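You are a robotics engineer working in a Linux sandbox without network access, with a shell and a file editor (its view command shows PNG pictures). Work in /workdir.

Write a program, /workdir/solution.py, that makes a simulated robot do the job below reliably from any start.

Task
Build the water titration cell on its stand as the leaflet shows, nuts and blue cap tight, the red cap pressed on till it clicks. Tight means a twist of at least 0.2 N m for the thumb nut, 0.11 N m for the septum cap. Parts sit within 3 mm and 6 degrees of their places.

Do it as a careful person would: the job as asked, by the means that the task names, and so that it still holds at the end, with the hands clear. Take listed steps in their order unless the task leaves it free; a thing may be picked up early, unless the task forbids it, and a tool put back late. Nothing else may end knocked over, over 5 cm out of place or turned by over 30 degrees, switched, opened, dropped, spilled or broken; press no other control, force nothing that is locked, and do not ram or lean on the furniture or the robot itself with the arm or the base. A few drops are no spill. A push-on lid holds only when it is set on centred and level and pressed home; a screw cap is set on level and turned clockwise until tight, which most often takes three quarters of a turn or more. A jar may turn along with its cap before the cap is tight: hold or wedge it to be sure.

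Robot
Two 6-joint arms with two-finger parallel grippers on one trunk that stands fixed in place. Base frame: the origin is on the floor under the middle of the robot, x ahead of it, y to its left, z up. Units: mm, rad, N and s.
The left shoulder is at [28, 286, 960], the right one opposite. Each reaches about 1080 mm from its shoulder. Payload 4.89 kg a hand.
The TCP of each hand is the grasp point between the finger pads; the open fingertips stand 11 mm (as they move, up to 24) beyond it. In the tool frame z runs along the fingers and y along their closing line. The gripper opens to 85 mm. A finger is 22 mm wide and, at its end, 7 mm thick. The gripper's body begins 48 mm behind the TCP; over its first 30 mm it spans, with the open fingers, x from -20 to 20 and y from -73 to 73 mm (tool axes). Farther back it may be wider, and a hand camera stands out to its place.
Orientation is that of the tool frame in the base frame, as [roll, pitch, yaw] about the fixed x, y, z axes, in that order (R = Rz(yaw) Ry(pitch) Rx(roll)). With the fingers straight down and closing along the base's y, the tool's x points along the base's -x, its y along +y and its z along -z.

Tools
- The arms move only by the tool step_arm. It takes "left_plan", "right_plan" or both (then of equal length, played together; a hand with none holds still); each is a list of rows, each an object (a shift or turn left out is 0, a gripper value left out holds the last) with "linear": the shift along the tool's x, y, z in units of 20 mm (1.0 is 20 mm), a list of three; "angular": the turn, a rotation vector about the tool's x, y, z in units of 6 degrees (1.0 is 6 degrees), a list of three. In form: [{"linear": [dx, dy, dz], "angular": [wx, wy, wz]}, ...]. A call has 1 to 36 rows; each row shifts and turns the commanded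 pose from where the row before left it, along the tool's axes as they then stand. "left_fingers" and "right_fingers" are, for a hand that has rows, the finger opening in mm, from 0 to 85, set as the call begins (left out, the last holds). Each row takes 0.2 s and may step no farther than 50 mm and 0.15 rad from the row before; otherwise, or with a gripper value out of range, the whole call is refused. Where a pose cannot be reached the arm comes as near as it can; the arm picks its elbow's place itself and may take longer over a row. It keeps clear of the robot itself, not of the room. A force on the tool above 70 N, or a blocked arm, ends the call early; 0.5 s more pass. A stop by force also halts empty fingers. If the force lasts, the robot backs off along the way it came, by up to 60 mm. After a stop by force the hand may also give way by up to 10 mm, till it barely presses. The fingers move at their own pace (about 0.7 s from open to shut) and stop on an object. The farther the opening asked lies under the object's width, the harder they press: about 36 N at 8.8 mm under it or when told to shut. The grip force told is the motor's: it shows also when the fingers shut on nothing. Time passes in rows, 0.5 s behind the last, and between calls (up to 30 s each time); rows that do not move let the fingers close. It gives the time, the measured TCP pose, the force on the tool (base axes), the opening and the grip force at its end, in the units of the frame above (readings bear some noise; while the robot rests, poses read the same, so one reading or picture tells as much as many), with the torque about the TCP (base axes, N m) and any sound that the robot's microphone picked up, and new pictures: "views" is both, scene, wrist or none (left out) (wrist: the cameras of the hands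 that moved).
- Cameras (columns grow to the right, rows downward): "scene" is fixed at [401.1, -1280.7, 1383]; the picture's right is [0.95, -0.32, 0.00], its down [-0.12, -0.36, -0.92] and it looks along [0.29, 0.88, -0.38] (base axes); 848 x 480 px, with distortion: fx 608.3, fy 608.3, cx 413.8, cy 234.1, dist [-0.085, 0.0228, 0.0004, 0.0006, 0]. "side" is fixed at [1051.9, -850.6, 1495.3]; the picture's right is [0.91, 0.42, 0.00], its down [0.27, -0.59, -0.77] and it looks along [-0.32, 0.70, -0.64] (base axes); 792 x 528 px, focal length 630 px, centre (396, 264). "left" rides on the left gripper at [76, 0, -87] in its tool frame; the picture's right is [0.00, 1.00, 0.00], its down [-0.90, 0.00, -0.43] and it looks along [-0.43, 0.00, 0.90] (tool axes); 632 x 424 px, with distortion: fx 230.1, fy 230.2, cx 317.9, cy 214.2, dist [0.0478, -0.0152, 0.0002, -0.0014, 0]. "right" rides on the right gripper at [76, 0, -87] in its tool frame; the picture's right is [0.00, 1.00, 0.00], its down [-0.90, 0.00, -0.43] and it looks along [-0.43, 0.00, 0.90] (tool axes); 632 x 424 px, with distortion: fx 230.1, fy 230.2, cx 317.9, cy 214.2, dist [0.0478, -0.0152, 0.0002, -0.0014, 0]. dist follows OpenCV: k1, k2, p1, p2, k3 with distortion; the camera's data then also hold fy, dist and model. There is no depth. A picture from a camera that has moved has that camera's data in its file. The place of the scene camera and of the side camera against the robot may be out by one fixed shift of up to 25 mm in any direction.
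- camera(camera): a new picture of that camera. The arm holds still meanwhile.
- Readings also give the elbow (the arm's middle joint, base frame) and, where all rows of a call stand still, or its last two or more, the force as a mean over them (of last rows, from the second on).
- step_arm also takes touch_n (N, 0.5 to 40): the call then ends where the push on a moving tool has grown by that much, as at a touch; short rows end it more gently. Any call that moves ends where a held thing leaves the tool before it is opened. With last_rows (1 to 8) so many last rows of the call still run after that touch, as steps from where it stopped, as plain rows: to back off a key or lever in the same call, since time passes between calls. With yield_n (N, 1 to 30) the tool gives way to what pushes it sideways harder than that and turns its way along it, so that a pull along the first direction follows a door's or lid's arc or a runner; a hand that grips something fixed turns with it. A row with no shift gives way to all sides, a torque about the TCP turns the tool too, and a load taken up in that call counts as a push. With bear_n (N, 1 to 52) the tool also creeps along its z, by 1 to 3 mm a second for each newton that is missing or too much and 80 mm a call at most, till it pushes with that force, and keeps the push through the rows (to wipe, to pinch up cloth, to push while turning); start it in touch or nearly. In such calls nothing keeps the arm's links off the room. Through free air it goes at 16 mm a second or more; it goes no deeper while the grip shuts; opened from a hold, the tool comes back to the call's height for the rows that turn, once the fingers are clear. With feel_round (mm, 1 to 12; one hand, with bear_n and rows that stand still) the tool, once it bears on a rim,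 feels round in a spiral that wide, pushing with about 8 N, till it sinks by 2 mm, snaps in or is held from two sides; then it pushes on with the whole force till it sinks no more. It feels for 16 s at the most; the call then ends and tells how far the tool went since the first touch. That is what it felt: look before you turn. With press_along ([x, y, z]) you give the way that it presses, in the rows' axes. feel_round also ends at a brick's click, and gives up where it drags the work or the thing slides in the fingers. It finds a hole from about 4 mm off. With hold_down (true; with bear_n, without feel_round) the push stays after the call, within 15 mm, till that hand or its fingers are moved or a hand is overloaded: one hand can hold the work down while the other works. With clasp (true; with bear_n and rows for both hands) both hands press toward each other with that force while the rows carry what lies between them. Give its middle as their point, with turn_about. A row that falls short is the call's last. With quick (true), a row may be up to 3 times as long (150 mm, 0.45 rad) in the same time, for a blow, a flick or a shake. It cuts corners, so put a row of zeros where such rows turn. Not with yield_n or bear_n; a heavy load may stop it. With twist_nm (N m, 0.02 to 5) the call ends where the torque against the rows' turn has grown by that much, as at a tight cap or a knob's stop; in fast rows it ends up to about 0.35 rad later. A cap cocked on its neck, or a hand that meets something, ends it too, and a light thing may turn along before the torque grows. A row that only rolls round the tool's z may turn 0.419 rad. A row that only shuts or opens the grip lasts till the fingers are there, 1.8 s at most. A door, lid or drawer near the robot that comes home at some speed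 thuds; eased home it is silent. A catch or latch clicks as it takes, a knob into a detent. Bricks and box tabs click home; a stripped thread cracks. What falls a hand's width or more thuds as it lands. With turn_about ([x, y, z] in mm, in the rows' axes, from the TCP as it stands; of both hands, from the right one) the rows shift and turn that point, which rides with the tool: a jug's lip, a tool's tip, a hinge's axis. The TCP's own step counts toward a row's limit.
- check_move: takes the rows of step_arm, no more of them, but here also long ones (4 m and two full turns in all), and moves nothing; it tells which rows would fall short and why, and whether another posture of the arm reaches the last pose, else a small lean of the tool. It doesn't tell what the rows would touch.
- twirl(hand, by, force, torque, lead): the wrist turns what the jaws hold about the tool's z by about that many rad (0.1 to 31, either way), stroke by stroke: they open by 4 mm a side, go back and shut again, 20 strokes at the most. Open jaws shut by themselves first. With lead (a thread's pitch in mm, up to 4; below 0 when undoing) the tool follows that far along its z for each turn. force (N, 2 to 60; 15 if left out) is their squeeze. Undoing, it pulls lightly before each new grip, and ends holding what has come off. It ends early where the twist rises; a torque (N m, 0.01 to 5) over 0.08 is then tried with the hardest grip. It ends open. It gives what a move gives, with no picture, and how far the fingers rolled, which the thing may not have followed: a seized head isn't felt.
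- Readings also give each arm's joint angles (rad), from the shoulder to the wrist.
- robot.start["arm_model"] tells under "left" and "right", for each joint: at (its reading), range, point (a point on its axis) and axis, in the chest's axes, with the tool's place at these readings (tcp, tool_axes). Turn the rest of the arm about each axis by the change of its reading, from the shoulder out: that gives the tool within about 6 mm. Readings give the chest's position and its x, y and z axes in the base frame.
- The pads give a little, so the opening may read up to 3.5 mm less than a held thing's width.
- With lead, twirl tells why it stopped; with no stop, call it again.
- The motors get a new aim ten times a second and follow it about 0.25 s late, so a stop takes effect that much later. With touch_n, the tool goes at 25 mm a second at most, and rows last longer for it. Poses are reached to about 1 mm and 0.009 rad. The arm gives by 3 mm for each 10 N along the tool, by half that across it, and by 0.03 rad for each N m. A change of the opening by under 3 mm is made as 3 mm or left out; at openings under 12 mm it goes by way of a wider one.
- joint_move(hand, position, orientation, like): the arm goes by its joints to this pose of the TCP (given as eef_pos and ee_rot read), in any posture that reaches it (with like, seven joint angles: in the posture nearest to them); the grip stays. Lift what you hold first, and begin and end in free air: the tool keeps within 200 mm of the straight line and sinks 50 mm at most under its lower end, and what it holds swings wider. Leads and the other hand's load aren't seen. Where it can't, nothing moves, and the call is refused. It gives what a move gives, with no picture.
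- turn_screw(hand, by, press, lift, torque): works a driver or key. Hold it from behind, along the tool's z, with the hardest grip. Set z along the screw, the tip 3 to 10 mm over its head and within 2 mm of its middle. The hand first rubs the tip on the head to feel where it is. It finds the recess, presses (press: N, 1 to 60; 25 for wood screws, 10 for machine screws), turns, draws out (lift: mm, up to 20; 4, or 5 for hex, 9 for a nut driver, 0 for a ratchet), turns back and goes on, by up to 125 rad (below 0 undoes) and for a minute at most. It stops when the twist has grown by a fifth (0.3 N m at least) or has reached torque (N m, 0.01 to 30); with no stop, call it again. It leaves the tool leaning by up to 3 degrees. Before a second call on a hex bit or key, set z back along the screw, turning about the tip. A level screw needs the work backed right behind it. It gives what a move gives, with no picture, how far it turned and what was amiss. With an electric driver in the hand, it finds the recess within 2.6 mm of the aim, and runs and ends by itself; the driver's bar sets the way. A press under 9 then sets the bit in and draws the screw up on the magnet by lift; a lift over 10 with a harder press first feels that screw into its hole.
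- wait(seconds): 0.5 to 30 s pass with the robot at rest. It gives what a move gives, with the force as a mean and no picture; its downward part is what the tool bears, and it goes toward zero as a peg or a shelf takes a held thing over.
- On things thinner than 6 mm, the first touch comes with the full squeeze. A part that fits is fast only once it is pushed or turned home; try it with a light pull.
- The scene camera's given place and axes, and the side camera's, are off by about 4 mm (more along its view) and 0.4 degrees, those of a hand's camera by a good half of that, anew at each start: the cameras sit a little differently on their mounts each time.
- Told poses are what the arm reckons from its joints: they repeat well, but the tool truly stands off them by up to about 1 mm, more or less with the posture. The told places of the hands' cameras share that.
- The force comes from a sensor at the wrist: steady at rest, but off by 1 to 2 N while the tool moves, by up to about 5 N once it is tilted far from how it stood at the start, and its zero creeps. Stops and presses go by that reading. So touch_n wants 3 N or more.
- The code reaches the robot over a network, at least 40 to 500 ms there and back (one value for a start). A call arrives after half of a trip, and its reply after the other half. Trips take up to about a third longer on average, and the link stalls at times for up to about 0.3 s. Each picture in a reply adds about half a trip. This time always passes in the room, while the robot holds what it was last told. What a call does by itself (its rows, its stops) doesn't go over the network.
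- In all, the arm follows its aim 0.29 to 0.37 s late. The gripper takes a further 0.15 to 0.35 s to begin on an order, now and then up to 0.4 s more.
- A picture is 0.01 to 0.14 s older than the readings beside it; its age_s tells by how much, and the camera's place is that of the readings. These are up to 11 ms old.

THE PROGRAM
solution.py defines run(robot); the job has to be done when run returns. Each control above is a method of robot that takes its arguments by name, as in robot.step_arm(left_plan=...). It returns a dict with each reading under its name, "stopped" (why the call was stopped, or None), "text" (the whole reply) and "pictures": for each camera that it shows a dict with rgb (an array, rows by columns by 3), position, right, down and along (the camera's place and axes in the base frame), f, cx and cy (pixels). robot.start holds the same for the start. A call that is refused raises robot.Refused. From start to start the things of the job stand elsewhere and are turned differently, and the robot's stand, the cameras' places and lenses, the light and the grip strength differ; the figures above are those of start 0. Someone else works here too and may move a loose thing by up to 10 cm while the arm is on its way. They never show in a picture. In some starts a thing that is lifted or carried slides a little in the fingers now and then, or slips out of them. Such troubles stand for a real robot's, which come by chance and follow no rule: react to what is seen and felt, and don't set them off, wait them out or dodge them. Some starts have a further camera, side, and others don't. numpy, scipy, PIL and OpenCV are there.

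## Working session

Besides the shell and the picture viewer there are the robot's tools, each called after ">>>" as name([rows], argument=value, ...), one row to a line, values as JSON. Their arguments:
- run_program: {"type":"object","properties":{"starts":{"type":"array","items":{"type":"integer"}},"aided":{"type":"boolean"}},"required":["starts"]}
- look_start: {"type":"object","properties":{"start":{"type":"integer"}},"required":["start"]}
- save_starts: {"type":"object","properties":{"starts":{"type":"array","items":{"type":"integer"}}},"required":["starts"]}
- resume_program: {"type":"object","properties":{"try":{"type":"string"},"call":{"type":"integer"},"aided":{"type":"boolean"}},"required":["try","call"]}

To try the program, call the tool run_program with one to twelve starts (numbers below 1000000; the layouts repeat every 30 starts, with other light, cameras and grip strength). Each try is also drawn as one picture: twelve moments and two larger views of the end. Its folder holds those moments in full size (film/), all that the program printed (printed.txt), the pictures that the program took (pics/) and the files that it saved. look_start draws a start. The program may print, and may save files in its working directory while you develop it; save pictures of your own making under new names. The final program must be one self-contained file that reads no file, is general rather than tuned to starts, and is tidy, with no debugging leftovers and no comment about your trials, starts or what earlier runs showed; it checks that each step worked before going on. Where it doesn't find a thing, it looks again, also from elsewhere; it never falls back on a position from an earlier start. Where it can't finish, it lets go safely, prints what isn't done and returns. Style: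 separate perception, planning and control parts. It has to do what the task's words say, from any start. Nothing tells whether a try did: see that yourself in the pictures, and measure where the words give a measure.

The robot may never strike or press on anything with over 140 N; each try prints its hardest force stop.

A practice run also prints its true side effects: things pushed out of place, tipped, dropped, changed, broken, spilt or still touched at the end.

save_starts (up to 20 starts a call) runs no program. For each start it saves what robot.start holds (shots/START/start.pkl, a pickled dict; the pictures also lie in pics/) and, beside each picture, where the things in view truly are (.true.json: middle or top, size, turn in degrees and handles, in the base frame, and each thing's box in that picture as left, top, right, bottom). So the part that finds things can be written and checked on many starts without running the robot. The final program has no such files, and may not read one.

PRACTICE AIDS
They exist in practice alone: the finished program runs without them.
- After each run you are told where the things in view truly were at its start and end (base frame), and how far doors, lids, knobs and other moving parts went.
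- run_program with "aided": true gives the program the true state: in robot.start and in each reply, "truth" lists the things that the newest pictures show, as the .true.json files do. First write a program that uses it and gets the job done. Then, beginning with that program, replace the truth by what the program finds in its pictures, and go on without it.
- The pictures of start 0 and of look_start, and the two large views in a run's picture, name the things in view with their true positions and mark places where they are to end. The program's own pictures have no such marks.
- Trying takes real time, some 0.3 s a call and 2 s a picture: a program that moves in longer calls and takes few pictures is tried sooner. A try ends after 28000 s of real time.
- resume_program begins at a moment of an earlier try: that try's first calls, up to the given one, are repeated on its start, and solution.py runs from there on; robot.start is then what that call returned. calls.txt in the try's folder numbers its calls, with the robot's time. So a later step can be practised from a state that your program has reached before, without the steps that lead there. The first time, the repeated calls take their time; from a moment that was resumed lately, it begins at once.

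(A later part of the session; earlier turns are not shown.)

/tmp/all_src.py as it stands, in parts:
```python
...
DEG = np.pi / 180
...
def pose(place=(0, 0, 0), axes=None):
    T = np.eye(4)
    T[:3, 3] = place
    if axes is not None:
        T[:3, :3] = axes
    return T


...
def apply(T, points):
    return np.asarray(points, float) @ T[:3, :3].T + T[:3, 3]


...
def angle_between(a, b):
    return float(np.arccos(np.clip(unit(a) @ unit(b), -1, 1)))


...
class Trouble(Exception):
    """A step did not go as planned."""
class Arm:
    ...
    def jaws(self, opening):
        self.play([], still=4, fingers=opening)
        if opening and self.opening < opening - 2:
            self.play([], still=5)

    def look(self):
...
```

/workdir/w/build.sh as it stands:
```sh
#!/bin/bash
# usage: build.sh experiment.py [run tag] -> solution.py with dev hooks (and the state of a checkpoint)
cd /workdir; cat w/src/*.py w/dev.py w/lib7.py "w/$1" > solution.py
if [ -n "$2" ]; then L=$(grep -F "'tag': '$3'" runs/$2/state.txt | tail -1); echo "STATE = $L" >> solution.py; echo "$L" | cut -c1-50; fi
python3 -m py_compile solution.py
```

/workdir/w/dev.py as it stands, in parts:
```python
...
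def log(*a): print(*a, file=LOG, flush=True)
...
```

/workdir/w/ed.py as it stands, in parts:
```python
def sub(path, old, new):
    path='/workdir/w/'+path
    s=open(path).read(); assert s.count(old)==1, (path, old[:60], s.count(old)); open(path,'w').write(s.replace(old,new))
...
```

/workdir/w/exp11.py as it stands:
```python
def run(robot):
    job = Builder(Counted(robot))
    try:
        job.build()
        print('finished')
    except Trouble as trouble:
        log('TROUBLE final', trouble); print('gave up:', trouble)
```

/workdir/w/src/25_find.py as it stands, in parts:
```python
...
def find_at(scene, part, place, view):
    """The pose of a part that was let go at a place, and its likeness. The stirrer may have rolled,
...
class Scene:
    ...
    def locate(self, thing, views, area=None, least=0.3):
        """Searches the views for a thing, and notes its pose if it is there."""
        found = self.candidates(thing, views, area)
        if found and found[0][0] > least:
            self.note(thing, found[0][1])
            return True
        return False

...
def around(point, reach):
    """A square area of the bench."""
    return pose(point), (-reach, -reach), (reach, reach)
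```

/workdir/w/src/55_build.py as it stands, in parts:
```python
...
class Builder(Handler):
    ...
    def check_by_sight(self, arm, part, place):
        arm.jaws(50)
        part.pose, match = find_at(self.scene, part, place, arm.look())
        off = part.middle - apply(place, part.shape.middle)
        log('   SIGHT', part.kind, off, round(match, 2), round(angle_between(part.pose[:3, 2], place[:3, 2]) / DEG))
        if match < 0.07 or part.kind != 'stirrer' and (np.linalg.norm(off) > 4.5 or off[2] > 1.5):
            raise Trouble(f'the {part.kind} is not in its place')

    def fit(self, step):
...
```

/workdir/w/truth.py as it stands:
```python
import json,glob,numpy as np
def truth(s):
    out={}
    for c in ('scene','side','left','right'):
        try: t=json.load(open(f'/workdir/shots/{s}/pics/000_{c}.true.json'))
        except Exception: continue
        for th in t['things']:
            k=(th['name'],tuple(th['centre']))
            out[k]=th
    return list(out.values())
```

```bash
cd /workdir/w && cat src/30_kin.py src/35_grasp.py
```

```text
# ======================================================================================================
# Planning
# ======================================================================================================

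SIDE = {'left': 1, 'right': -1}
UPPER_ARM, FOREARM, WRIST_SIDE, WRIST_OUT, TOOL = 425.0, 392.0, 134.0, 100.0, 242.0
STRETCH = 812.0
WRIST_RANGE = 2.95
DOWN = np.diag([-1.0, 1.0, -1.0])


def shoulder(hand):
    return np.array([60.0, 420.0 * SIDE[hand], 960.0])


def flange(hand):
    return np.array([[-1, 0, 0], [0, 0, -SIDE[hand]], [0, -SIDE[hand], 0]])


def arm_plane(hand, T):
    """The arm's swing, the wrist's pitch and bend, and how far out and up the forearm has to reach."""
    wrist = T[:3, 3] - TOOL * T[:3, 2] - shoulder(hand)
    swing = np.arctan2(wrist[1], wrist[0]) + SIDE[hand] * np.arcsin(WRIST_SIDE / max(np.hypot(*wrist[:2]), 200))
    along, wrist = T[:3, 2] @ rot_z(swing), wrist @ rot_z(swing)
    pitch, bend = np.arctan2(-along[0], -along[2]), np.arccos(np.clip(-SIDE[hand] * along[1], -1, 1))
    return swing, pitch, bend, wrist[0] - WRIST_OUT * np.cos(pitch), wrist[2] + WRIST_OUT * np.sin(pitch)


def joints(hand, T, slack=0.0):
    """Swing, shoulder, elbow, pitch, bend and roll for a tool pose, or None if it is out of easy reach."""
    swing, pitch, bend, out, up = arm_plane(hand, T)
    span = np.hypot(out, up)
    rest = (rot_z(swing) @ rot_y(pitch) @ rot_x(SIDE[hand] * bend)).T @ T[:3, :3] @ flange(hand).T
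    roll = np.arctan2(rest[0, 2], rest[0, 0])
    easy = (SIDE[hand] * swing > -1.0 - 0.03 * slack and span < STRETCH + slack and out > 230 - 20 * slack and abs(roll) < WRIST_RANGE + 0.03 * slack
            and abs(bend - np.pi / 2) < 1.15 + 0.03 * slack and -1.75 - 0.03 * slack < pitch < 1.2 + 0.03 * slack)
    if not easy:
        return None
    elbow = np.arccos(min((span ** 2 - UPPER_ARM ** 2 - FOREARM ** 2) / (2 * UPPER_ARM * FOREARM), 1))
    lift = np.arctan2(out, up) - np.arctan2(FOREARM * np.sin(elbow), UPPER_ARM + FOREARM * np.cos(elbow))
    return np.array([swing, lift, elbow, pitch, bend, roll])


def skeleton(hand, q):
    """The elbow, the forearm's end and the two wrist joints."""
    swing, lift, elbow, pitch = q[:4]
    a = np.array([UPPER_ARM * np.sin(lift), 0, UPPER_ARM * np.cos(lift)])
    b = a + (FOREARM * np.sin(lift + elbow), 0, FOREARM * np.cos(lift + elbow))
    c = b - (0, SIDE[hand] * WRIST_SIDE, 0)
    d = c + (WRIST_OUT * np.cos(pitch), 0, -WRIST_OUT * np.sin(pitch))
    return shoulder(hand) + np.array([a, b, c, d]) @ rot_z(swing).T


def tool_pose(hand, q):
    axes = rot_z(q[0]) @ rot_y(q[3]) @ rot_x(SIDE[hand] * q[4]) @ rot_y(q[5]) @ flange(hand)
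    return pose(skeleton(hand, q)[3] + TOOL * axes[:, 2], axes)


def arm_balls(hand, T):
    """Centres of balls, 62 mm in radius, that cover the forearm and the wrist."""
    q = joints(hand, T, slack=8)
    if q is None:
        return T[None, :3, 3] - TOOL * T[:3, 2]
    bones = skeleton(hand, q)
    return np.vstack([np.linspace(a, b, n) for a, b, n in zip(bones, bones[1:], (8, 3, 3))])


def spare_reach(hand, T):
    return STRETCH - np.hypot(*arm_plane(hand, T)[3:])


def within_reach(hand, T):
    """T, drawn back toward the shoulder as far as the arm needs."""
    for _ in range(3):
        swing, _, _, out, up = arm_plane(hand, T)
        over = out - np.sqrt(max((STRETCH - 1) ** 2 - up ** 2, 0))
        T = shifted(T, -rot_z(swing)[:, 0] * max(over, 0))
    return T


def between(A, B, step, angle):
    """Poses on the straight way from A (left out) to B."""
    spin = Rotation.from_matrix(B[:3, :3] @ A[:3, :3].T).as_rotvec()
    n = max(1, int(np.ceil(max(np.linalg.norm(B[:3, 3] - A[:3, 3]) / step, np.linalg.norm(spin) / angle))))
    return [pose(A[:3, 3] + (B[:3, 3] - A[:3, 3]) * k / n, Rotation.from_rotvec(spin * k / n).as_matrix() @ A[:3, :3])
            for k in range(1, n + 1)]


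def by_joints(hand, A, B):
    """Poses on the way from A (left out) to B on which all joints turn evenly, or None."""
    a, b = joints(hand, A, slack=4), joints(hand, B, slack=4)
    if a is None or b is None:
        return None
    fine = [tool_pose(hand, q) for q in np.linspace(a, b, 9)]
    longest = max(max(np.linalg.norm(s[:3]) / 42, np.linalg.norm(s[3:]) / 0.13)
                  for s in (untwist(inverse(P) @ Q) for P, Q in zip(fine, fine[1:])))
    return [tool_pose(hand, q) for q in np.linspace(a, b, int(8 * longest) + 2)[1:-1]] + [B]


class Room:
    """What a hand must keep clear of: the bench, and a cloud of points for each thing."""

    def __init__(self, clouds):
        self.clouds = [(cloud, cloud.min(0), cloud.max(0)) for cloud in clouds]

    def hand_gap(self, T, opening, within=16.0):
        """The hand's distance from the things, as far as it is under `within`."""
        frames, halves = hand_boxes(opening)
        frames = T @ frames
        spans = np.einsum('kij,kj->ki', np.abs(frames[:, :3, :3]), halves) + within
        lows, highs = frames[:, :3, 3] - spans, frames[:, :3, 3] + spans
        gap = within
        for cloud, low, high in self.clouds:
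            for j in np.flatnonzero(((lows < high) & (highs > low)).all(1)):
                beyond = np.abs((cloud - frames[j, :3, 3]) @ frames[j, :3, :3]) - halves[j]
                outside = np.maximum(beyond, 0)
                gap = min(gap, np.sqrt(np.einsum('ij,ij->i', outside, outside).min()))
        return gap

    def gap_of_points(self, points, radius, within=16.0):
        """The distance of balls round these points from the things."""
        gap = within
        for cloud, low, high in self.clouds:
            near = points[((points > low - radius - gap) & (points < high + radius + gap)).all(1)]
            if len(near):
                gap = min(gap, cdist(near, cloud).min() - radius)
        return gap

    def arm_gap(self, hand, T):
        balls = arm_balls(hand, T)
        return min(self.gap_of_points(balls, 62), balls[:, 2].min() - 62 - BENCH)

    def gap(self, hand, T, opening, load=None):
        """The least distance of arm, hand and load (points in the tool frame) from the things."""
        gap = min(self.hand_gap(T, opening), self.arm_gap(hand, T))
        return gap if load is None else min(gap, self.gap_of_points(apply(T, load), 2))


def lowest(T, opening, load=None):
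    """The height above the bench of the lowest point of hand and load."""
    points = hand_corners(opening).reshape(-1, 3)
    return apply(T, points if load is None else np.vstack([points, load]))[:, 2].min() - BENCH


def route(room, hand, start, goal, opening, load=None):
    """Poses that lead up from `start`, over everything and down to `goal`, or None."""
    near = apart(start, goal) < 110 and np.linalg.norm(untwist(inverse(start) @ goal)[3:]) < 0.5
    ends = [min(room.gap(hand, T, opening, load) - 1.5, 12) for T in (start, goal)]
    heights = [lowest(T, opening, load) for T in (start, goal)]

    def rise(T, by):
        return [within_reach(hand, P) for P in between(T, shifted(T, UP * by), 20, 1)] if by > 1 else []

    def clear(poses, margin):
        return all(room.gap(hand, T, opening, load) >= margin for T in poses)

    for level in ([min(heights), max(heights)] if near else []) + list(range(125, 400, 30)):
        up, down = ([T] + rise(T, level - height) for T, height in zip((start, goal), heights))
        across = by_joints(hand, up[-1], down[-1])
        if across is None:
            continue
        across = [within_reach(hand, shifted(T, UP * max(0, level - lowest(T, opening, load))))
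                  for T in across[:-1]] + across[-1:]
        dense = [T for A, B in zip([up[-1]] + across, across) for T in between(A, B, 22, 0.1)]
        if clear(dense, min(ends) if level < 125 else 12) and clear(up[1:], ends[0]) and clear(down[1:], ends[1]):
            return up[2:-1:2] + up[1:][-1:] + across + down[-3:0:-2] + down[:1] * (len(down) > 1)
    return None


def low_route(room, hand, start, goal, opening, load):
    """Like `route`, but slower, and no higher than the things under the way call for: a load should not fall far."""
    def at(T, level):
        return within_reach(hand, shifted(T, UP * (level - lowest(T, opening, load))))

    def needed(T):
        return next((level + 12 for level in range(28, 400, 12) if room.gap(hand, at(T, level), opening, load) > 14), 400)

    ends = [lowest(T, opening, load) for T in (start, goal)]
    way = by_joints(hand, at(start, max(ends[0], 40)), at(goal, max(ends[1], 40)))
    if way is None:
        return None
    way = [start] + [T for A, B in zip([at(start, max(ends[0], 40))] + way, way) for T in between(A, B, 20, 0.07)]
    levels = np.array([needed(T) for T in way], float)
    levels[[0, -1]] = np.maximum(levels[[0, -1]], ends)
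    rows_apart = np.abs(np.arange(len(way))[:, None] - np.arange(len(way)))
    across = [at(T, level) for T, level in zip(way, (levels - 20 * np.maximum(rows_apart - 1, 0)).max(1))]
    up, down = between(start, across[0], 20, 1), between(across[-1], goal, 20, 1)
    margins = [min(room.gap(hand, T, opening, load) - 1.5, 12) for T in (start, goal)]
    for poses, margin in ((up, margins[0]), (across, 12), (down, margins[1])):
        if any(room.gap(hand, T, opening, load) < margin or joints(hand, T, slack=6) is None for T in poses):
            return None
    return up + across[1:] + down


CAMERA = pose((76, 0, -87), np.array([[0, -0.9028, -0.4301], [1, 0, 0], [0, -0.4301, 0.9028]]))


def leaning(yaw, tilt):
    """Tool axes with level jaws: the fingers point down, and by `tilt` toward `yaw`, away from the camera."""
    return rot_z(yaw) @ rot_y(-tilt) @ DOWN


def bearing(hand, point):
    """The direction in which the arm reaches out to a point."""
    return arm_plane(hand, pose(point, DOWN))[0]


def resting(hand):
    return pose((400, 540 * SIDE[hand], 1100), leaning(0.6 * SIDE[hand], 0))


def resting_cloud(hand):
    """Points round a resting arm, which the other arm has to keep well away from."""
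    T = resting(hand)
    centres = np.vstack([arm_balls(hand, T), apply(T, np.outer(np.arange(-200, 1, 50), UP))])
    return (centres[:, None] + 135 * unit(np.array(list(itertools.product((-1, 0, 1), repeat=3))))).reshape(-1, 3)


# A way to take a part from one pose to another. `hold` is the tool's pose in the part's frame, `width` the part's
# width between the pads and `opening` that of the jaws on the way down to it.
Transfer = collections.namedtuple('Transfer', 'cost hand hold source target width opening')
SPIN_STEP = 15 * DEG
LAYING_AIR = 6  # a part that is laid down may be let go this far above the bench


def spins(kind, T):
    """The poses that put a part in the same place as T does, and whose y axis is level."""
    if not is_round(kind):
        return [T]
    if is_lying(T):
        y = unit(np.cross(UP, T[:3, 2]))
        return [pose(T[:3, 3], np.column_stack([np.cross(side * y, T[:3, 2]), side * y, T[:3, 2]])) for side in (1, -1)]
    return [T @ pose(axes=rot_z(a)) for a in np.arange(0, 2 * np.pi - 0.01, SPIN_STEP)]


def best_hold(grip, tilt, floors, seated):
    """The tool's pose on a part at this tilt from its axis, and the length of the contact.

    The fingertips stay above each floor (a normal and a level in the part's frame) and, if the part is to be
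    seated, above the gripped stretch's lower end.
    """
    axes = leaning(0, tilt)
    x, z = np.meshgrid(np.arange(-grip.aside, grip.aside + 0.1, 1), np.arange(grip.low - 12, grip.high + 12, 0.5))
    tips = np.column_stack([x.ravel(), 0 * x.ravel(), z.ravel()])
    edge = tips[:, None] + np.linspace(-11, 11, 12)[:, None] * axes[:, 0]
    allowed = np.ones(len(tips), bool)
    for normal, level in floors:
        allowed &= (edge @ normal).min(1) >= level + 1.3
    if seated:
        allowed &= ((edge[..., 2] >= grip.low) | (np.abs(edge[..., 0]) > grip.ledge + 1)).all(1)
    line = (np.outer(np.arange(grip.low + 0.25, grip.high, 0.5), UP) - tips[:, None]) @ axes
    inset = np.minimum(np.minimum(11 - np.abs(line[..., 0]), -line[..., 2]), 26 + line[..., 2])
    contact = 0.5 * ramp(inset, 0, 2.5).sum(1) * allowed
    merit = np.minimum(contact, 22) + 0.02 * np.clip(inset, 0, 8).sum(1) * allowed - 0.02 * np.abs(tips[:, 0])
    merit -= 0.01 * np.abs(tips[:, 2] - (grip.low + grip.high) / 2)
    k = merit.argmax()
    return pose(tips[k] - finger_tip(grip.width) * axes[:, 2], axes), contact[k]


def holds(kind, grip, source, target, seated):
    """The holds across a part that suit it at both ends of a transfer, each with its cost and width."""
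    leans = [np.arctan2(-T[2, 0], T[2, 2]) for T in (source, target)]
    angles = leans[1] + np.radians([0, 8, -8, 15, -15, 22, -22, 30, -30, 38, -38, 45, -45, 52, -52])
    for angle, clear in itertools.product(angles, (0, 3.5) if grip.low < 4 else (0,)):
        tilts = [abs(np.angle(np.exp(1j * (angle - lean)))) / DEG for lean in leans]
        if max(tilts) > (31 if seated and kind not in CANNOT_STAND else 56):
            continue
        floors = [(T[2, :3], (SHAPES[kind].cloud @ T[2, :3]).min() + by)
                  for T, by in ((source, clear), (target, -LAYING_AIR * (is_lying(target) and not seated)))]
        hold, contact = best_hold(grip, angle, floors, seated and kind != 'stirrer')
        if contact < 1.8:
            continue
        cost = (tilts[0] + (3 if seated else 1) * tilts[1]) / 30 + 6 / contact + 0.1 * clear
        if kind == 'cover':
            for yaw in (45, 135, 225, 315):
                yield cost, pose((*grip.at, 0), rot_z(yaw * DEG)) @ hold, grip.width
        else:
            for side in (1, -1)[:1 + (grip.at[1] > 0)]:
                yield cost, shifted(hold, (0, side * grip.at[1], 0)), grip.width


def end_holds(kind, source):
    """The holds on the two ends of a lying part."""
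    shape = SHAPES[kind]
    width = np.ptp(shape.cloud @ source[:3, :3].T @ unit(source[:3, 2] * (1, 1, 0)))
    for tilt, aside in itertools.product((0, 15, -15), (0, 7, -7)) if width < 72 else ():
        axes = leaning(np.arctan2(source[1, 1], source[0, 1]), tilt * DEG)
        tip = apply(source, shape.middle + (0, aside, 0))
        tip[2] = BENCH + 1 + 11 * np.sin(abs(tilt) * DEG)
        hold = inverse(source) @ pose(tip - finger_tip(width) * axes[:, 2], axes)
        yield 2 + abs(tilt) / 15 + abs(aside) / 7, hold, width


def all_holds(kind, source, target, seated):
    """A lying part that is only moved to another spot may also be held in a spare way."""
    yield from holds(kind, GRIPS[kind], source, target, seated)
    if not seated and is_lying(source) and source[2, 0] * target[2, 0] > 0.5:
        yield from end_holds(kind, source)
        if kind in SPARE_GRIPS:
            yield from holds(kind, SPARE_GRIPS[kind], source, target, seated)


class Site:
    """One end of a transfer: the poses that the part may have there, and what is around it.

    `supports` are the things that the fingertips come close to by design; `rise` is the straight way up from there,
    and `spare` the reach that should be left there for corrections.
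    """

    def __init__(self, poses, obstacles, supports, rise, sweep=0, spare=8):
        self.poses, self.room, self.supports = poses, Room(obstacles), Room(supports)
        self.rise, self.sweep, self.spare = rise, sweep, spare

    def cost(self, hand, T, opening):
        """What it costs to have the tool at T; infinite if it cannot get there."""
        q = joints(hand, T)
        if q is None or joints(hand, shifted(T, UP * self.rise)) is None or lowest(T, opening) < 0.6:
            return np.inf
        if apply(T, hand_corners(opening)[10:])[..., 2].min() < BENCH + 8 or self.room.arm_gap(hand, T) < 12:
            return np.inf
        gap = 12.0
        for lift in (0, 12, 30, 55):
            raised = shifted(T, UP * lift)
            gap = min(gap, self.room.hand_gap(raised, opening, gap))
            if gap < 1.5 or self.supports.hand_gap(raised, opening, 2.0) < 0.3:
                return np.inf
        return 8 / gap + 0.25 * abs(q[5]) + max(0, self.spare - spare_reach(hand, shifted(T, UP * self.rise))) / 4

    def best(self, hand, hold, opening):
        """The cheapest of the part's poses for this hold. A part to be screwed needs room for a stroke."""
        costs = np.array([self.cost(hand, T @ hold, opening) for T in self.poses])
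        costs = np.max([np.roll(costs, k) for k in range(self.sweep + 1)], axis=0)
        return costs.min(), self.poses[costs.argmin()]


def plan_transfer(kind, source, target, hand_costs, seated):
    """The cheapest way to take a part from one site to the other, or None."""
    def postures_at(site):
        groups = {}
        for T in site.poses:
            groups.setdefault(round(np.arctan2(-T[2, 0], T[2, 2]) / (np.pi / 2)) % 4, []).append(T)
        for poses in groups.values():
            part = copy.copy(site)
            part.poses = poses
            yield part

    options = [(cost + hand_cost + (5 - margin) / 2, hand, hold, a, b, width, width + 2 * margin)
               for a in postures_at(source) for b in postures_at(target)
               for cost, hold, width in all_holds(kind, a.poses[0], b.poses[0], seated)
               for hand, hand_cost in hand_costs.items() for margin in (5, 2.5)]
    best = Transfer(np.inf, *[None] * 6)
    for cost, hand, hold, a, b, width, opening in sorted(options, key=lambda option: option[0]):
        if cost + 1.4 >= best.cost:
            break
        there, start = a.best(hand, hold, opening)
        if cost + there + 0.7 < best.cost:
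            here, end = b.best(hand, hold, width + 6)
            if cost + there + here < best.cost:
                best = Transfer(cost + there + here, hand, hold, start, end, width, opening)
    return best if best.hand else None


def other_hand(hand):
    return HANDS[1 - HANDS.index(hand)]


def pick_site(scene, part):
    supports = scene.supports(part)
    return Site(spins(part.kind, part.pose), scene.clouds(part, *supports), [thing.cloud for thing in supports],
                45 if supports else 12, spare=20 if part.kind in RODS else 8)


def hover_height(step):
    """How far above its place a part is held for aiming."""
    return 60 if step.kind == 'stirrer' else step.entry + (14 if step.kind in RODS else 25)


def nearest_spin(kind, place, T):
    """The pose that puts a part in its place with the least turn from T."""
    if kind == 'stirrer' and place[:3, 2] @ T[:3, 2] < 0:
        place = turned(place, rot_z(np.pi), apply(place, SHAPES[kind].middle))
    if not is_round(kind):
        return place
    rest = place[:3, :3].T @ T[:3, :3]
    return place @ pose(axes=rot_z(np.arctan2(rest[1, 0] - rest[0, 1], rest[0, 0] + rest[1, 1])))


def seat_site(scene, step):
    """The site of a step's place."""
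    place = shifted(scene.place_of(step), UP * step.drop)
    poses = spins(step.kind, place)
    if step.kind == 'stirrer':
        poses += spins(step.kind, turned(place, rot_z(np.pi), apply(place, SHAPES['stirrer'].middle)))
    supports = [part for part in scene.parts if part.fitted and part.kind in ('cover', step.host)]
    return Site(poses, scene.clouds(scene.part_for(step), *supports), [part.cloud for part in supports],
                hover_height(step), 6 if step.twist else 0, 28 if step.kind in RODS else 14)


def free_spots(scene, part, count=6):
    """Spots on the bench that have room around them and are easy to reach, the best first."""
    grid = apply(scene.stand.pose, [(x, y, 0) for x in range(-480, 481, 30) for y in range(-180, 121, 30)])
    points = np.vstack([cloud[::4] for cloud in scene.clouds(part)])
    room = (cdist(grid[:, :2], points[:, :2]) - 0.5 * np.minimum(points[:, 2] - BENCH, 120)).min(1)
    reach = np.min([np.abs(np.linalg.norm((grid - shoulder(hand))[:, :2], axis=1) - 700) for hand in HANDS], 0)
    merit = np.minimum(room, 110) - 0.15 * reach - 0.07 * np.linalg.norm(grid - part.middle, axis=1)
    spots = []
    for spot in grid[np.argsort(-merit)]:
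        if len(spots) < count and all(np.linalg.norm(spot - other) > 70 for other in spots):
            spots.append(spot * (1, 1, 0))
    return spots


def plan_fitting(scene, step, hand_costs):
    """A way to take a step's part straight to its place, or None."""
    return plan_transfer(step.kind, pick_site(scene, scene.part_for(step)), seat_site(scene, step), hand_costs, True)


def plan_staging(scene, part, step, hand_costs):
    """A way to stand a step's part on a free spot or else to lay it there, so that it can be taken on; or None."""
    kind, source, clouds, spots = part.kind, pick_site(scene, part), scene.clouds(part), free_spots(scene, part)

    def site(axes, spot):
        return Site(spins(kind, shifted(on_bench(part.shape, axes), spot)), clouds, [], 30)

    def take_on(source, spot):
        if kind in CANNOT_STAND:
            return plan_transfer(kind, source, seat_site(scene, step), hand_costs, True)
        return plan_transfer(kind, source, site(np.eye(3), spot), hand_costs, False)

    for spot in spots if kind not in CANNOT_STAND else ():
        transfer = take_on(source, spot)
        if transfer:
            return transfer
    tilt = np.arccos(part.pose[2, 2]) if is_lying(part.pose) else np.pi / 2
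    for yaw, spot, hand in itertools.product((180, 135, 225), spots, HANDS):
        axes = rot_z(bearing(hand, spot) + yaw * DEG) @ rot_y(tilt)
        transfer = plan_transfer(kind, source, site(axes, spot + UP * LAYING_AIR), hand_costs, False)
        if transfer and take_on(site(axes, spot), spot):
            return transfer
    if part.pose[2, 2] < -0.7 and np.linalg.norm((spots[0] - part.middle)[:2]) > 40:
        return plan_transfer(kind, source, site(rot_x(np.pi), spots[0]), hand_costs, False)
    return None


def plan_dragging(scene, part):
    """How to drag or roll a low part away from what it lies against: the hand, the pose in which its shut fingertips
    rest on the part, and their way from there. None if there is no room for that.
    """
    room, cloud = Room(scene.clouds(part, *scene.supports(part))), part.cloud
    if np.ptp(cloud[:, 2]) > 30 or is_in_holder(part.kind, part.pose):
        return None
    top = cloud[cloud[:, 2] > cloud[:, 2].max() - 1.5].mean(0) * (1, 1, 0) + UP * cloud[:, 2].max()
    ways = circle(8) @ rot_z(np.arctan2(part.pose[1, 2], part.pose[0, 2])).T
    ways = sorted(ways, key=lambda way: -sum(np.sqrt(room.gap_of_points(cloud + by * way, 0, 60)) for by in (8, 20, 35)))
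    site = Site([], scene.clouds(part), [], 30)
    for way, ahead, tilt, yaw, hand in itertools.product(ways[:3], (-4, 0, 4), (0, 15, -15), (0, 180, 90, 270), HANDS):
        axes = leaning(np.arctan2(way[1], way[0]) + yaw * DEG, 0) @ rot_x(tilt * DEG)
        T = pose(top + ahead * way - axes[:, 2] * finger_tip(0), axes)
        if all(site.cost(hand, shifted(T, by * way), 0) < np.inf for by in (0, 18, 35)):
            return hand, T, 35 * way
    return None
```

```bash
cd /workdir && grep -h "SIGHT stirrer" runs/0[12]*/log.txt | awk '{print $(NF-1)}' | sort -n | tr '\n' ' '; echo; cat w/sum.sh; cat w/off.py | head -60; cat w/t16.py; ls runs | tail -30
```

```text
0.07 0.11 0.11 0.12 0.17 0.22 0.22 0.24 0.25 0.25 0.26 0.26 0.29 0.29 0.3 0.3 0.3 0.31 0.31 0.38 0.44 0.56 
#!/bin/bash
# one-line summary per start of a run
for d in /workdir/runs/$1_start*; do echo "== ${d##*start}: $(tail -1 $d/printed.txt | cut -c1-100) | $(grep -c '^== checkpoint done' $d/log.txt) done | $(grep -E '^TROUBLE|^STAGE|no low' $d/log.txt | sed -E 's/^(STAGE [a-z ]+) [-0-9[].*/\1/; s/^TROUBLE /!/; s/the //g; s/; commanded.*//' | cut -c1-70 | tr '\n' ';' | cut -c1-${2:-600})"; done
"""offline helper: loads the real source + saved views"""
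import glob, pickle, os, sys, time
sys.path.insert(0, '/workdir/w')
src = ''.join(open(f).read() for f in sorted(glob.glob('/workdir/w/src/*.py')))
open('/tmp/all_src.py', 'w').write(src)
def log(*a): print(*a)
def trace(*a): pass
def keep(*a): pass
def log_truth(*a): pass
exec(compile(src, '/tmp/all_src.py', 'exec'))
np.set_printoptions(precision=2, suppress=True, linewidth=200)
from truth import truth
def shots(run):
    out = []
    with open(f'/workdir/runs/{run}/views.pkl', 'rb') as f:
        while True:
            try: d = pickle.load(f)
            except EOFError: break
            d['picture']['rgb'] = cv2.imdecode(d['picture'].pop('png'), 1); out.append(d)
    return out
def view_of(d, cam=None):
    if cam is None: cam = Camera(); cam.mount = d['mount'].copy(); cam.neutral = d.get('neutral')
    v = HandView(d['picture'], cam, d['tool'], d['opening'])
    v.hand, v.raw = d['hand'], d['picture']['rgb']
    return v
SURVEYS = {int(p.split('start')[-1]): os.path.basename(p) for p in sorted(glob.glob('/workdir/runs/01[23]_start*'))}
def draw(view, items, scale=2, crop=None, colour=(0, 255, 0), others=()):
    im = cv2.resize(view.raw, None, fx=scale, fy=scale, interpolation=cv2.INTER_CUBIC)
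    for shape, T in items:
        p, _ = view.edges(shape, T, others)
        if len(p):
            for u in view.project(p):
                cv2.circle(im, tuple(np.round(((u + 0.5) * scale - 0.5)).astype(int)), 0 if scale < 4 else 1, colour, -1)
    if crop is not None:
        c = (view.project(crop[0]) + 0.5) * scale; r = crop[1] * scale
        im = cv2.getRectSubPix(im, (2 * r, 2 * r), (float(round(c[0])) - 0.5, float(round(c[1])) - 0.5))
    return im
def sheet(ims, cols, path):
    ims = list(ims); ims += [ims[0] * 0] * (-len(ims) % cols)
    cv2.imwrite(path, np.vstack([np.hstack(ims[i:i + cols]) for i in range(0, len(ims), cols)])[..., ::-1])
NAMES = {'titration cell': 'cell', 'cell stirrer': 'stirrer', 'seal ring': 'seal ring', 'cell cover': 'cover', 'septum': 'septum', 'electrode bush': 'bush', 'bored stopper': 'stopper',
         'indicator electrode': 'indicator', 'drain tube': 'drain', 'generator electrode': 'generator', 'drying tube': 'drying tube', 'thumb nut': 'nut', 'septum cap': 'blue cap',
         'drying tube cap': 'red cap', 'electrode holder': 'holder'}
def true_poses(s):
    out = []
    for t in truth(s % 30):
        k = NAMES.get(t['name'])
        if not k: continue
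        sh = SHAPES[k]; R = rot_z(t['yaw'] * DEG)
        if k == 'stirrer': R = R @ rot_y(np.pi / 2)
        elif t['tilt'] > 170: R = R @ rot_y(np.pi)
        elif t['tilt'] > 60: R = R @ rot_y(t['tilt'] * DEG)
        c = np.array(t['centre'], float)
        if t['tilt'] < 10 and k != 'stirrer': c[2] = (744 if k in ('drain', 'indicator') else 764 if k == 'septum' else 740) + sh.height / 2
        if k == 'stirrer': c[2] = 744.5
        out.append((k, pose(c - R @ sh.middle, R), t['tilt']))
    return out
ROUGH = pickle.load(open('/workdir/w/stand_rough.pkl', 'rb'))
def state(run, tag):
    L=[l for l in open(f'/workdir/runs/{run}/state.txt') if f"'tag': '{tag}'" in l][-1]
from off import *
def scene_of(s):
    sc=Scene(); S=ROUGH[s].copy(); 
    if s!=25: S=pose((round((S[0,3]-20)/50)*50+20,round((S[1,3]-20)/50)*50+20,740),rot_z(-np.pi/2))
    else: S=pose((594,-495,740),rot_z(-135*DEG))
    sc.stand.pose=S; sc.leaflet.pose=S@pose((0,225,0),rot_x(64*DEG)); TP=true_poses(s)
    for t in [sc.holder]+sc.parts:
        for i,(k,T,tl) in enumerate(TP):
            if k==t.kind: t.pose=T; del TP[i]; break
    if sc.holder.pose is None:
        T=sc['indicator'].pose; sc.holder.pose=T@pose((-23,-24,-4))
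    return sc
def tilts(tr): return '/'.join(f'{np.arcsin(-(T@tr.hold)[2,0])/DEG:.0f}' for T in (tr.source,tr.target))
HC={'left':0,'right':0}
def stage(sc,st,p,tag=''):
    tr=plan_staging(sc,p,st,HC)
    if not tr and is_lying(p.pose):
        r=plan_dragging(sc,p)
        if r: p.pose=shifted(p.pose,r[2]*0.45); return f' {tag}ROLL {st.kind} {r[0]}'
    if not tr: return f' {tag}{st.kind[:4].upper()}:NONE'+('' if p.pose[2,2]>.9 else '*')
    out=f' {tag}[{st.kind[:4]} {p.pose[2,2]:.0f}>{tr.target[2,2]:.0f} {tr.hand[0]}{tilts(tr)} w{tr.width:.0f} ({tr.cost:.0f})]'
    p.pose=shifted(on_bench(p.shape,tr.target[:3,:3]),apply(tr.target,p.shape.middle)*(1,1,0)); return out
if __name__=='__main__':
  for s in ([int(a) for a in sys.argv[1:]] or range(30)):
    sc=scene_of(s); line=f'{s}:'; t0=time.time()
    for st in STEPS:
        if any(p.pose is None for p in sc.parts): break
        fut=sc.before(st); tr=plan_fitting(fut,st,HC)
        if not tr: line+=stage(sc,st,sc.parts[fut.parts.index(fut.part_for(st))],'early')
    for i,st in enumerate(STEPS):
        p=sc.part_for(st)
        if p.pose is None: line+=' ?'
        else:
          for n in range(4):
            tr=plan_fitting(sc,st,HC)
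            if tr:
                T=tr.target@tr.hold; a=np.arcsin(-T[2,0])/DEG
                if abs(a)>20 or tr.cost>7: line+=f" {st.kind[:4]}:{tr.hand[0]}{a:.0f}"+(f'({tr.cost:.0f})' if tr.cost>7 else '')
                break
            o=stage(sc,st,p); line+=o
            if 'NONE' in o: break
        p.pose=sc.stand.pose@st.place; p.fitted=True
    print(line,f'{time.time()-t0:.0f}s',flush=True)
020_start27
020_start3
020_start6
020_start7
020_start8
020_start9
021_start0
021_start12
021_start17
021_start22
021_start4
021_start8
022_start0
022_start13
022_start18
022_start19
022_start20
022_start22
022_start23
022_start27
022_start28
022_start6
022_start7
022_start9
023_start6
024_start6
025_start6
026_start6
027_start22
028_start22
```

```bash
cd /workdir/w && cat ed.py && python3 - <<'E'
from ed import *
sub('src/55_build.py', '''        arm.jaws(50)
        part.pose, match = find_at(self.scene, part, place, arm.look())
        off = part.middle - apply(place, part.shape.middle)
        log('   SIGHT', part.kind, off, round(match, 2), round(angle_between(part.pose[:3, 2], place[:3, 2]) / DEG))
        if match < 0.07 or part.kind != 'stirrer' and (np.linalg.norm(off) > 4.5 or off[2] > 1.5):
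            raise Trouble(f'the {part.kind} is not in its place')
''', '''        """Looks at a part that was let go. The stirrer shows faintly in the glass, so it is looked for outside too."""
        arm.jaws(50)
        view = arm.look()
        part.pose, match = find_at(self.scene, part, place, view)
        off = part.middle - apply(place, part.shape.middle)
        log('   SIGHT', part.kind, off, round(match, 2), round(angle_between(part.pose[:3, 2], place[:3, 2]) / DEG))
        if part.kind == 'stirrer':
            astray = match < 0.1 and self.scene.locate(part, [view], around(place[:3, 3], 200), 0.5)
        else:
            astray = match < 0.07 or np.linalg.norm(off) > 4.5 or off[2] > 1.5
        if astray:
            raise Trouble(f'the {part.kind} is not in its place')
''')
E
./build.sh exp11.py; (time python3 t16.py 1 2 5 10 11 14 > /tmp/a.txt &  python3 t16.py 15 16 24 25 26 29 > /tmp/b.txt; wait) 2>&1 | grep real; cat /tmp/a.txt /tmp/b.txt
```

```text
def sub(path, old, new):
    path='/workdir/w/'+path
    s=open(path).read(); assert s.count(old)==1, (path, old[:60], s.count(old)); open(path,'w').write(s.replace(old,new))
def span(path, a, b, new):
    path='/workdir/w/'+path
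    s=open(path).read(); assert s.count(a)==1, (path,a,s.count(a)); i=s.index(a); j=s.index(b,i) if b else len(s)
    open(path,'w').write(s[:i]+new+s[j:])
real	0m37.207s
1: 7s
2: 5s
5: nut:r30 6s
10: 5s
11: 5s
14: 8s
15: 5s
16: 5s
24: 6s
25: blue:r-30 11s
26: 6s
29: 5s
```

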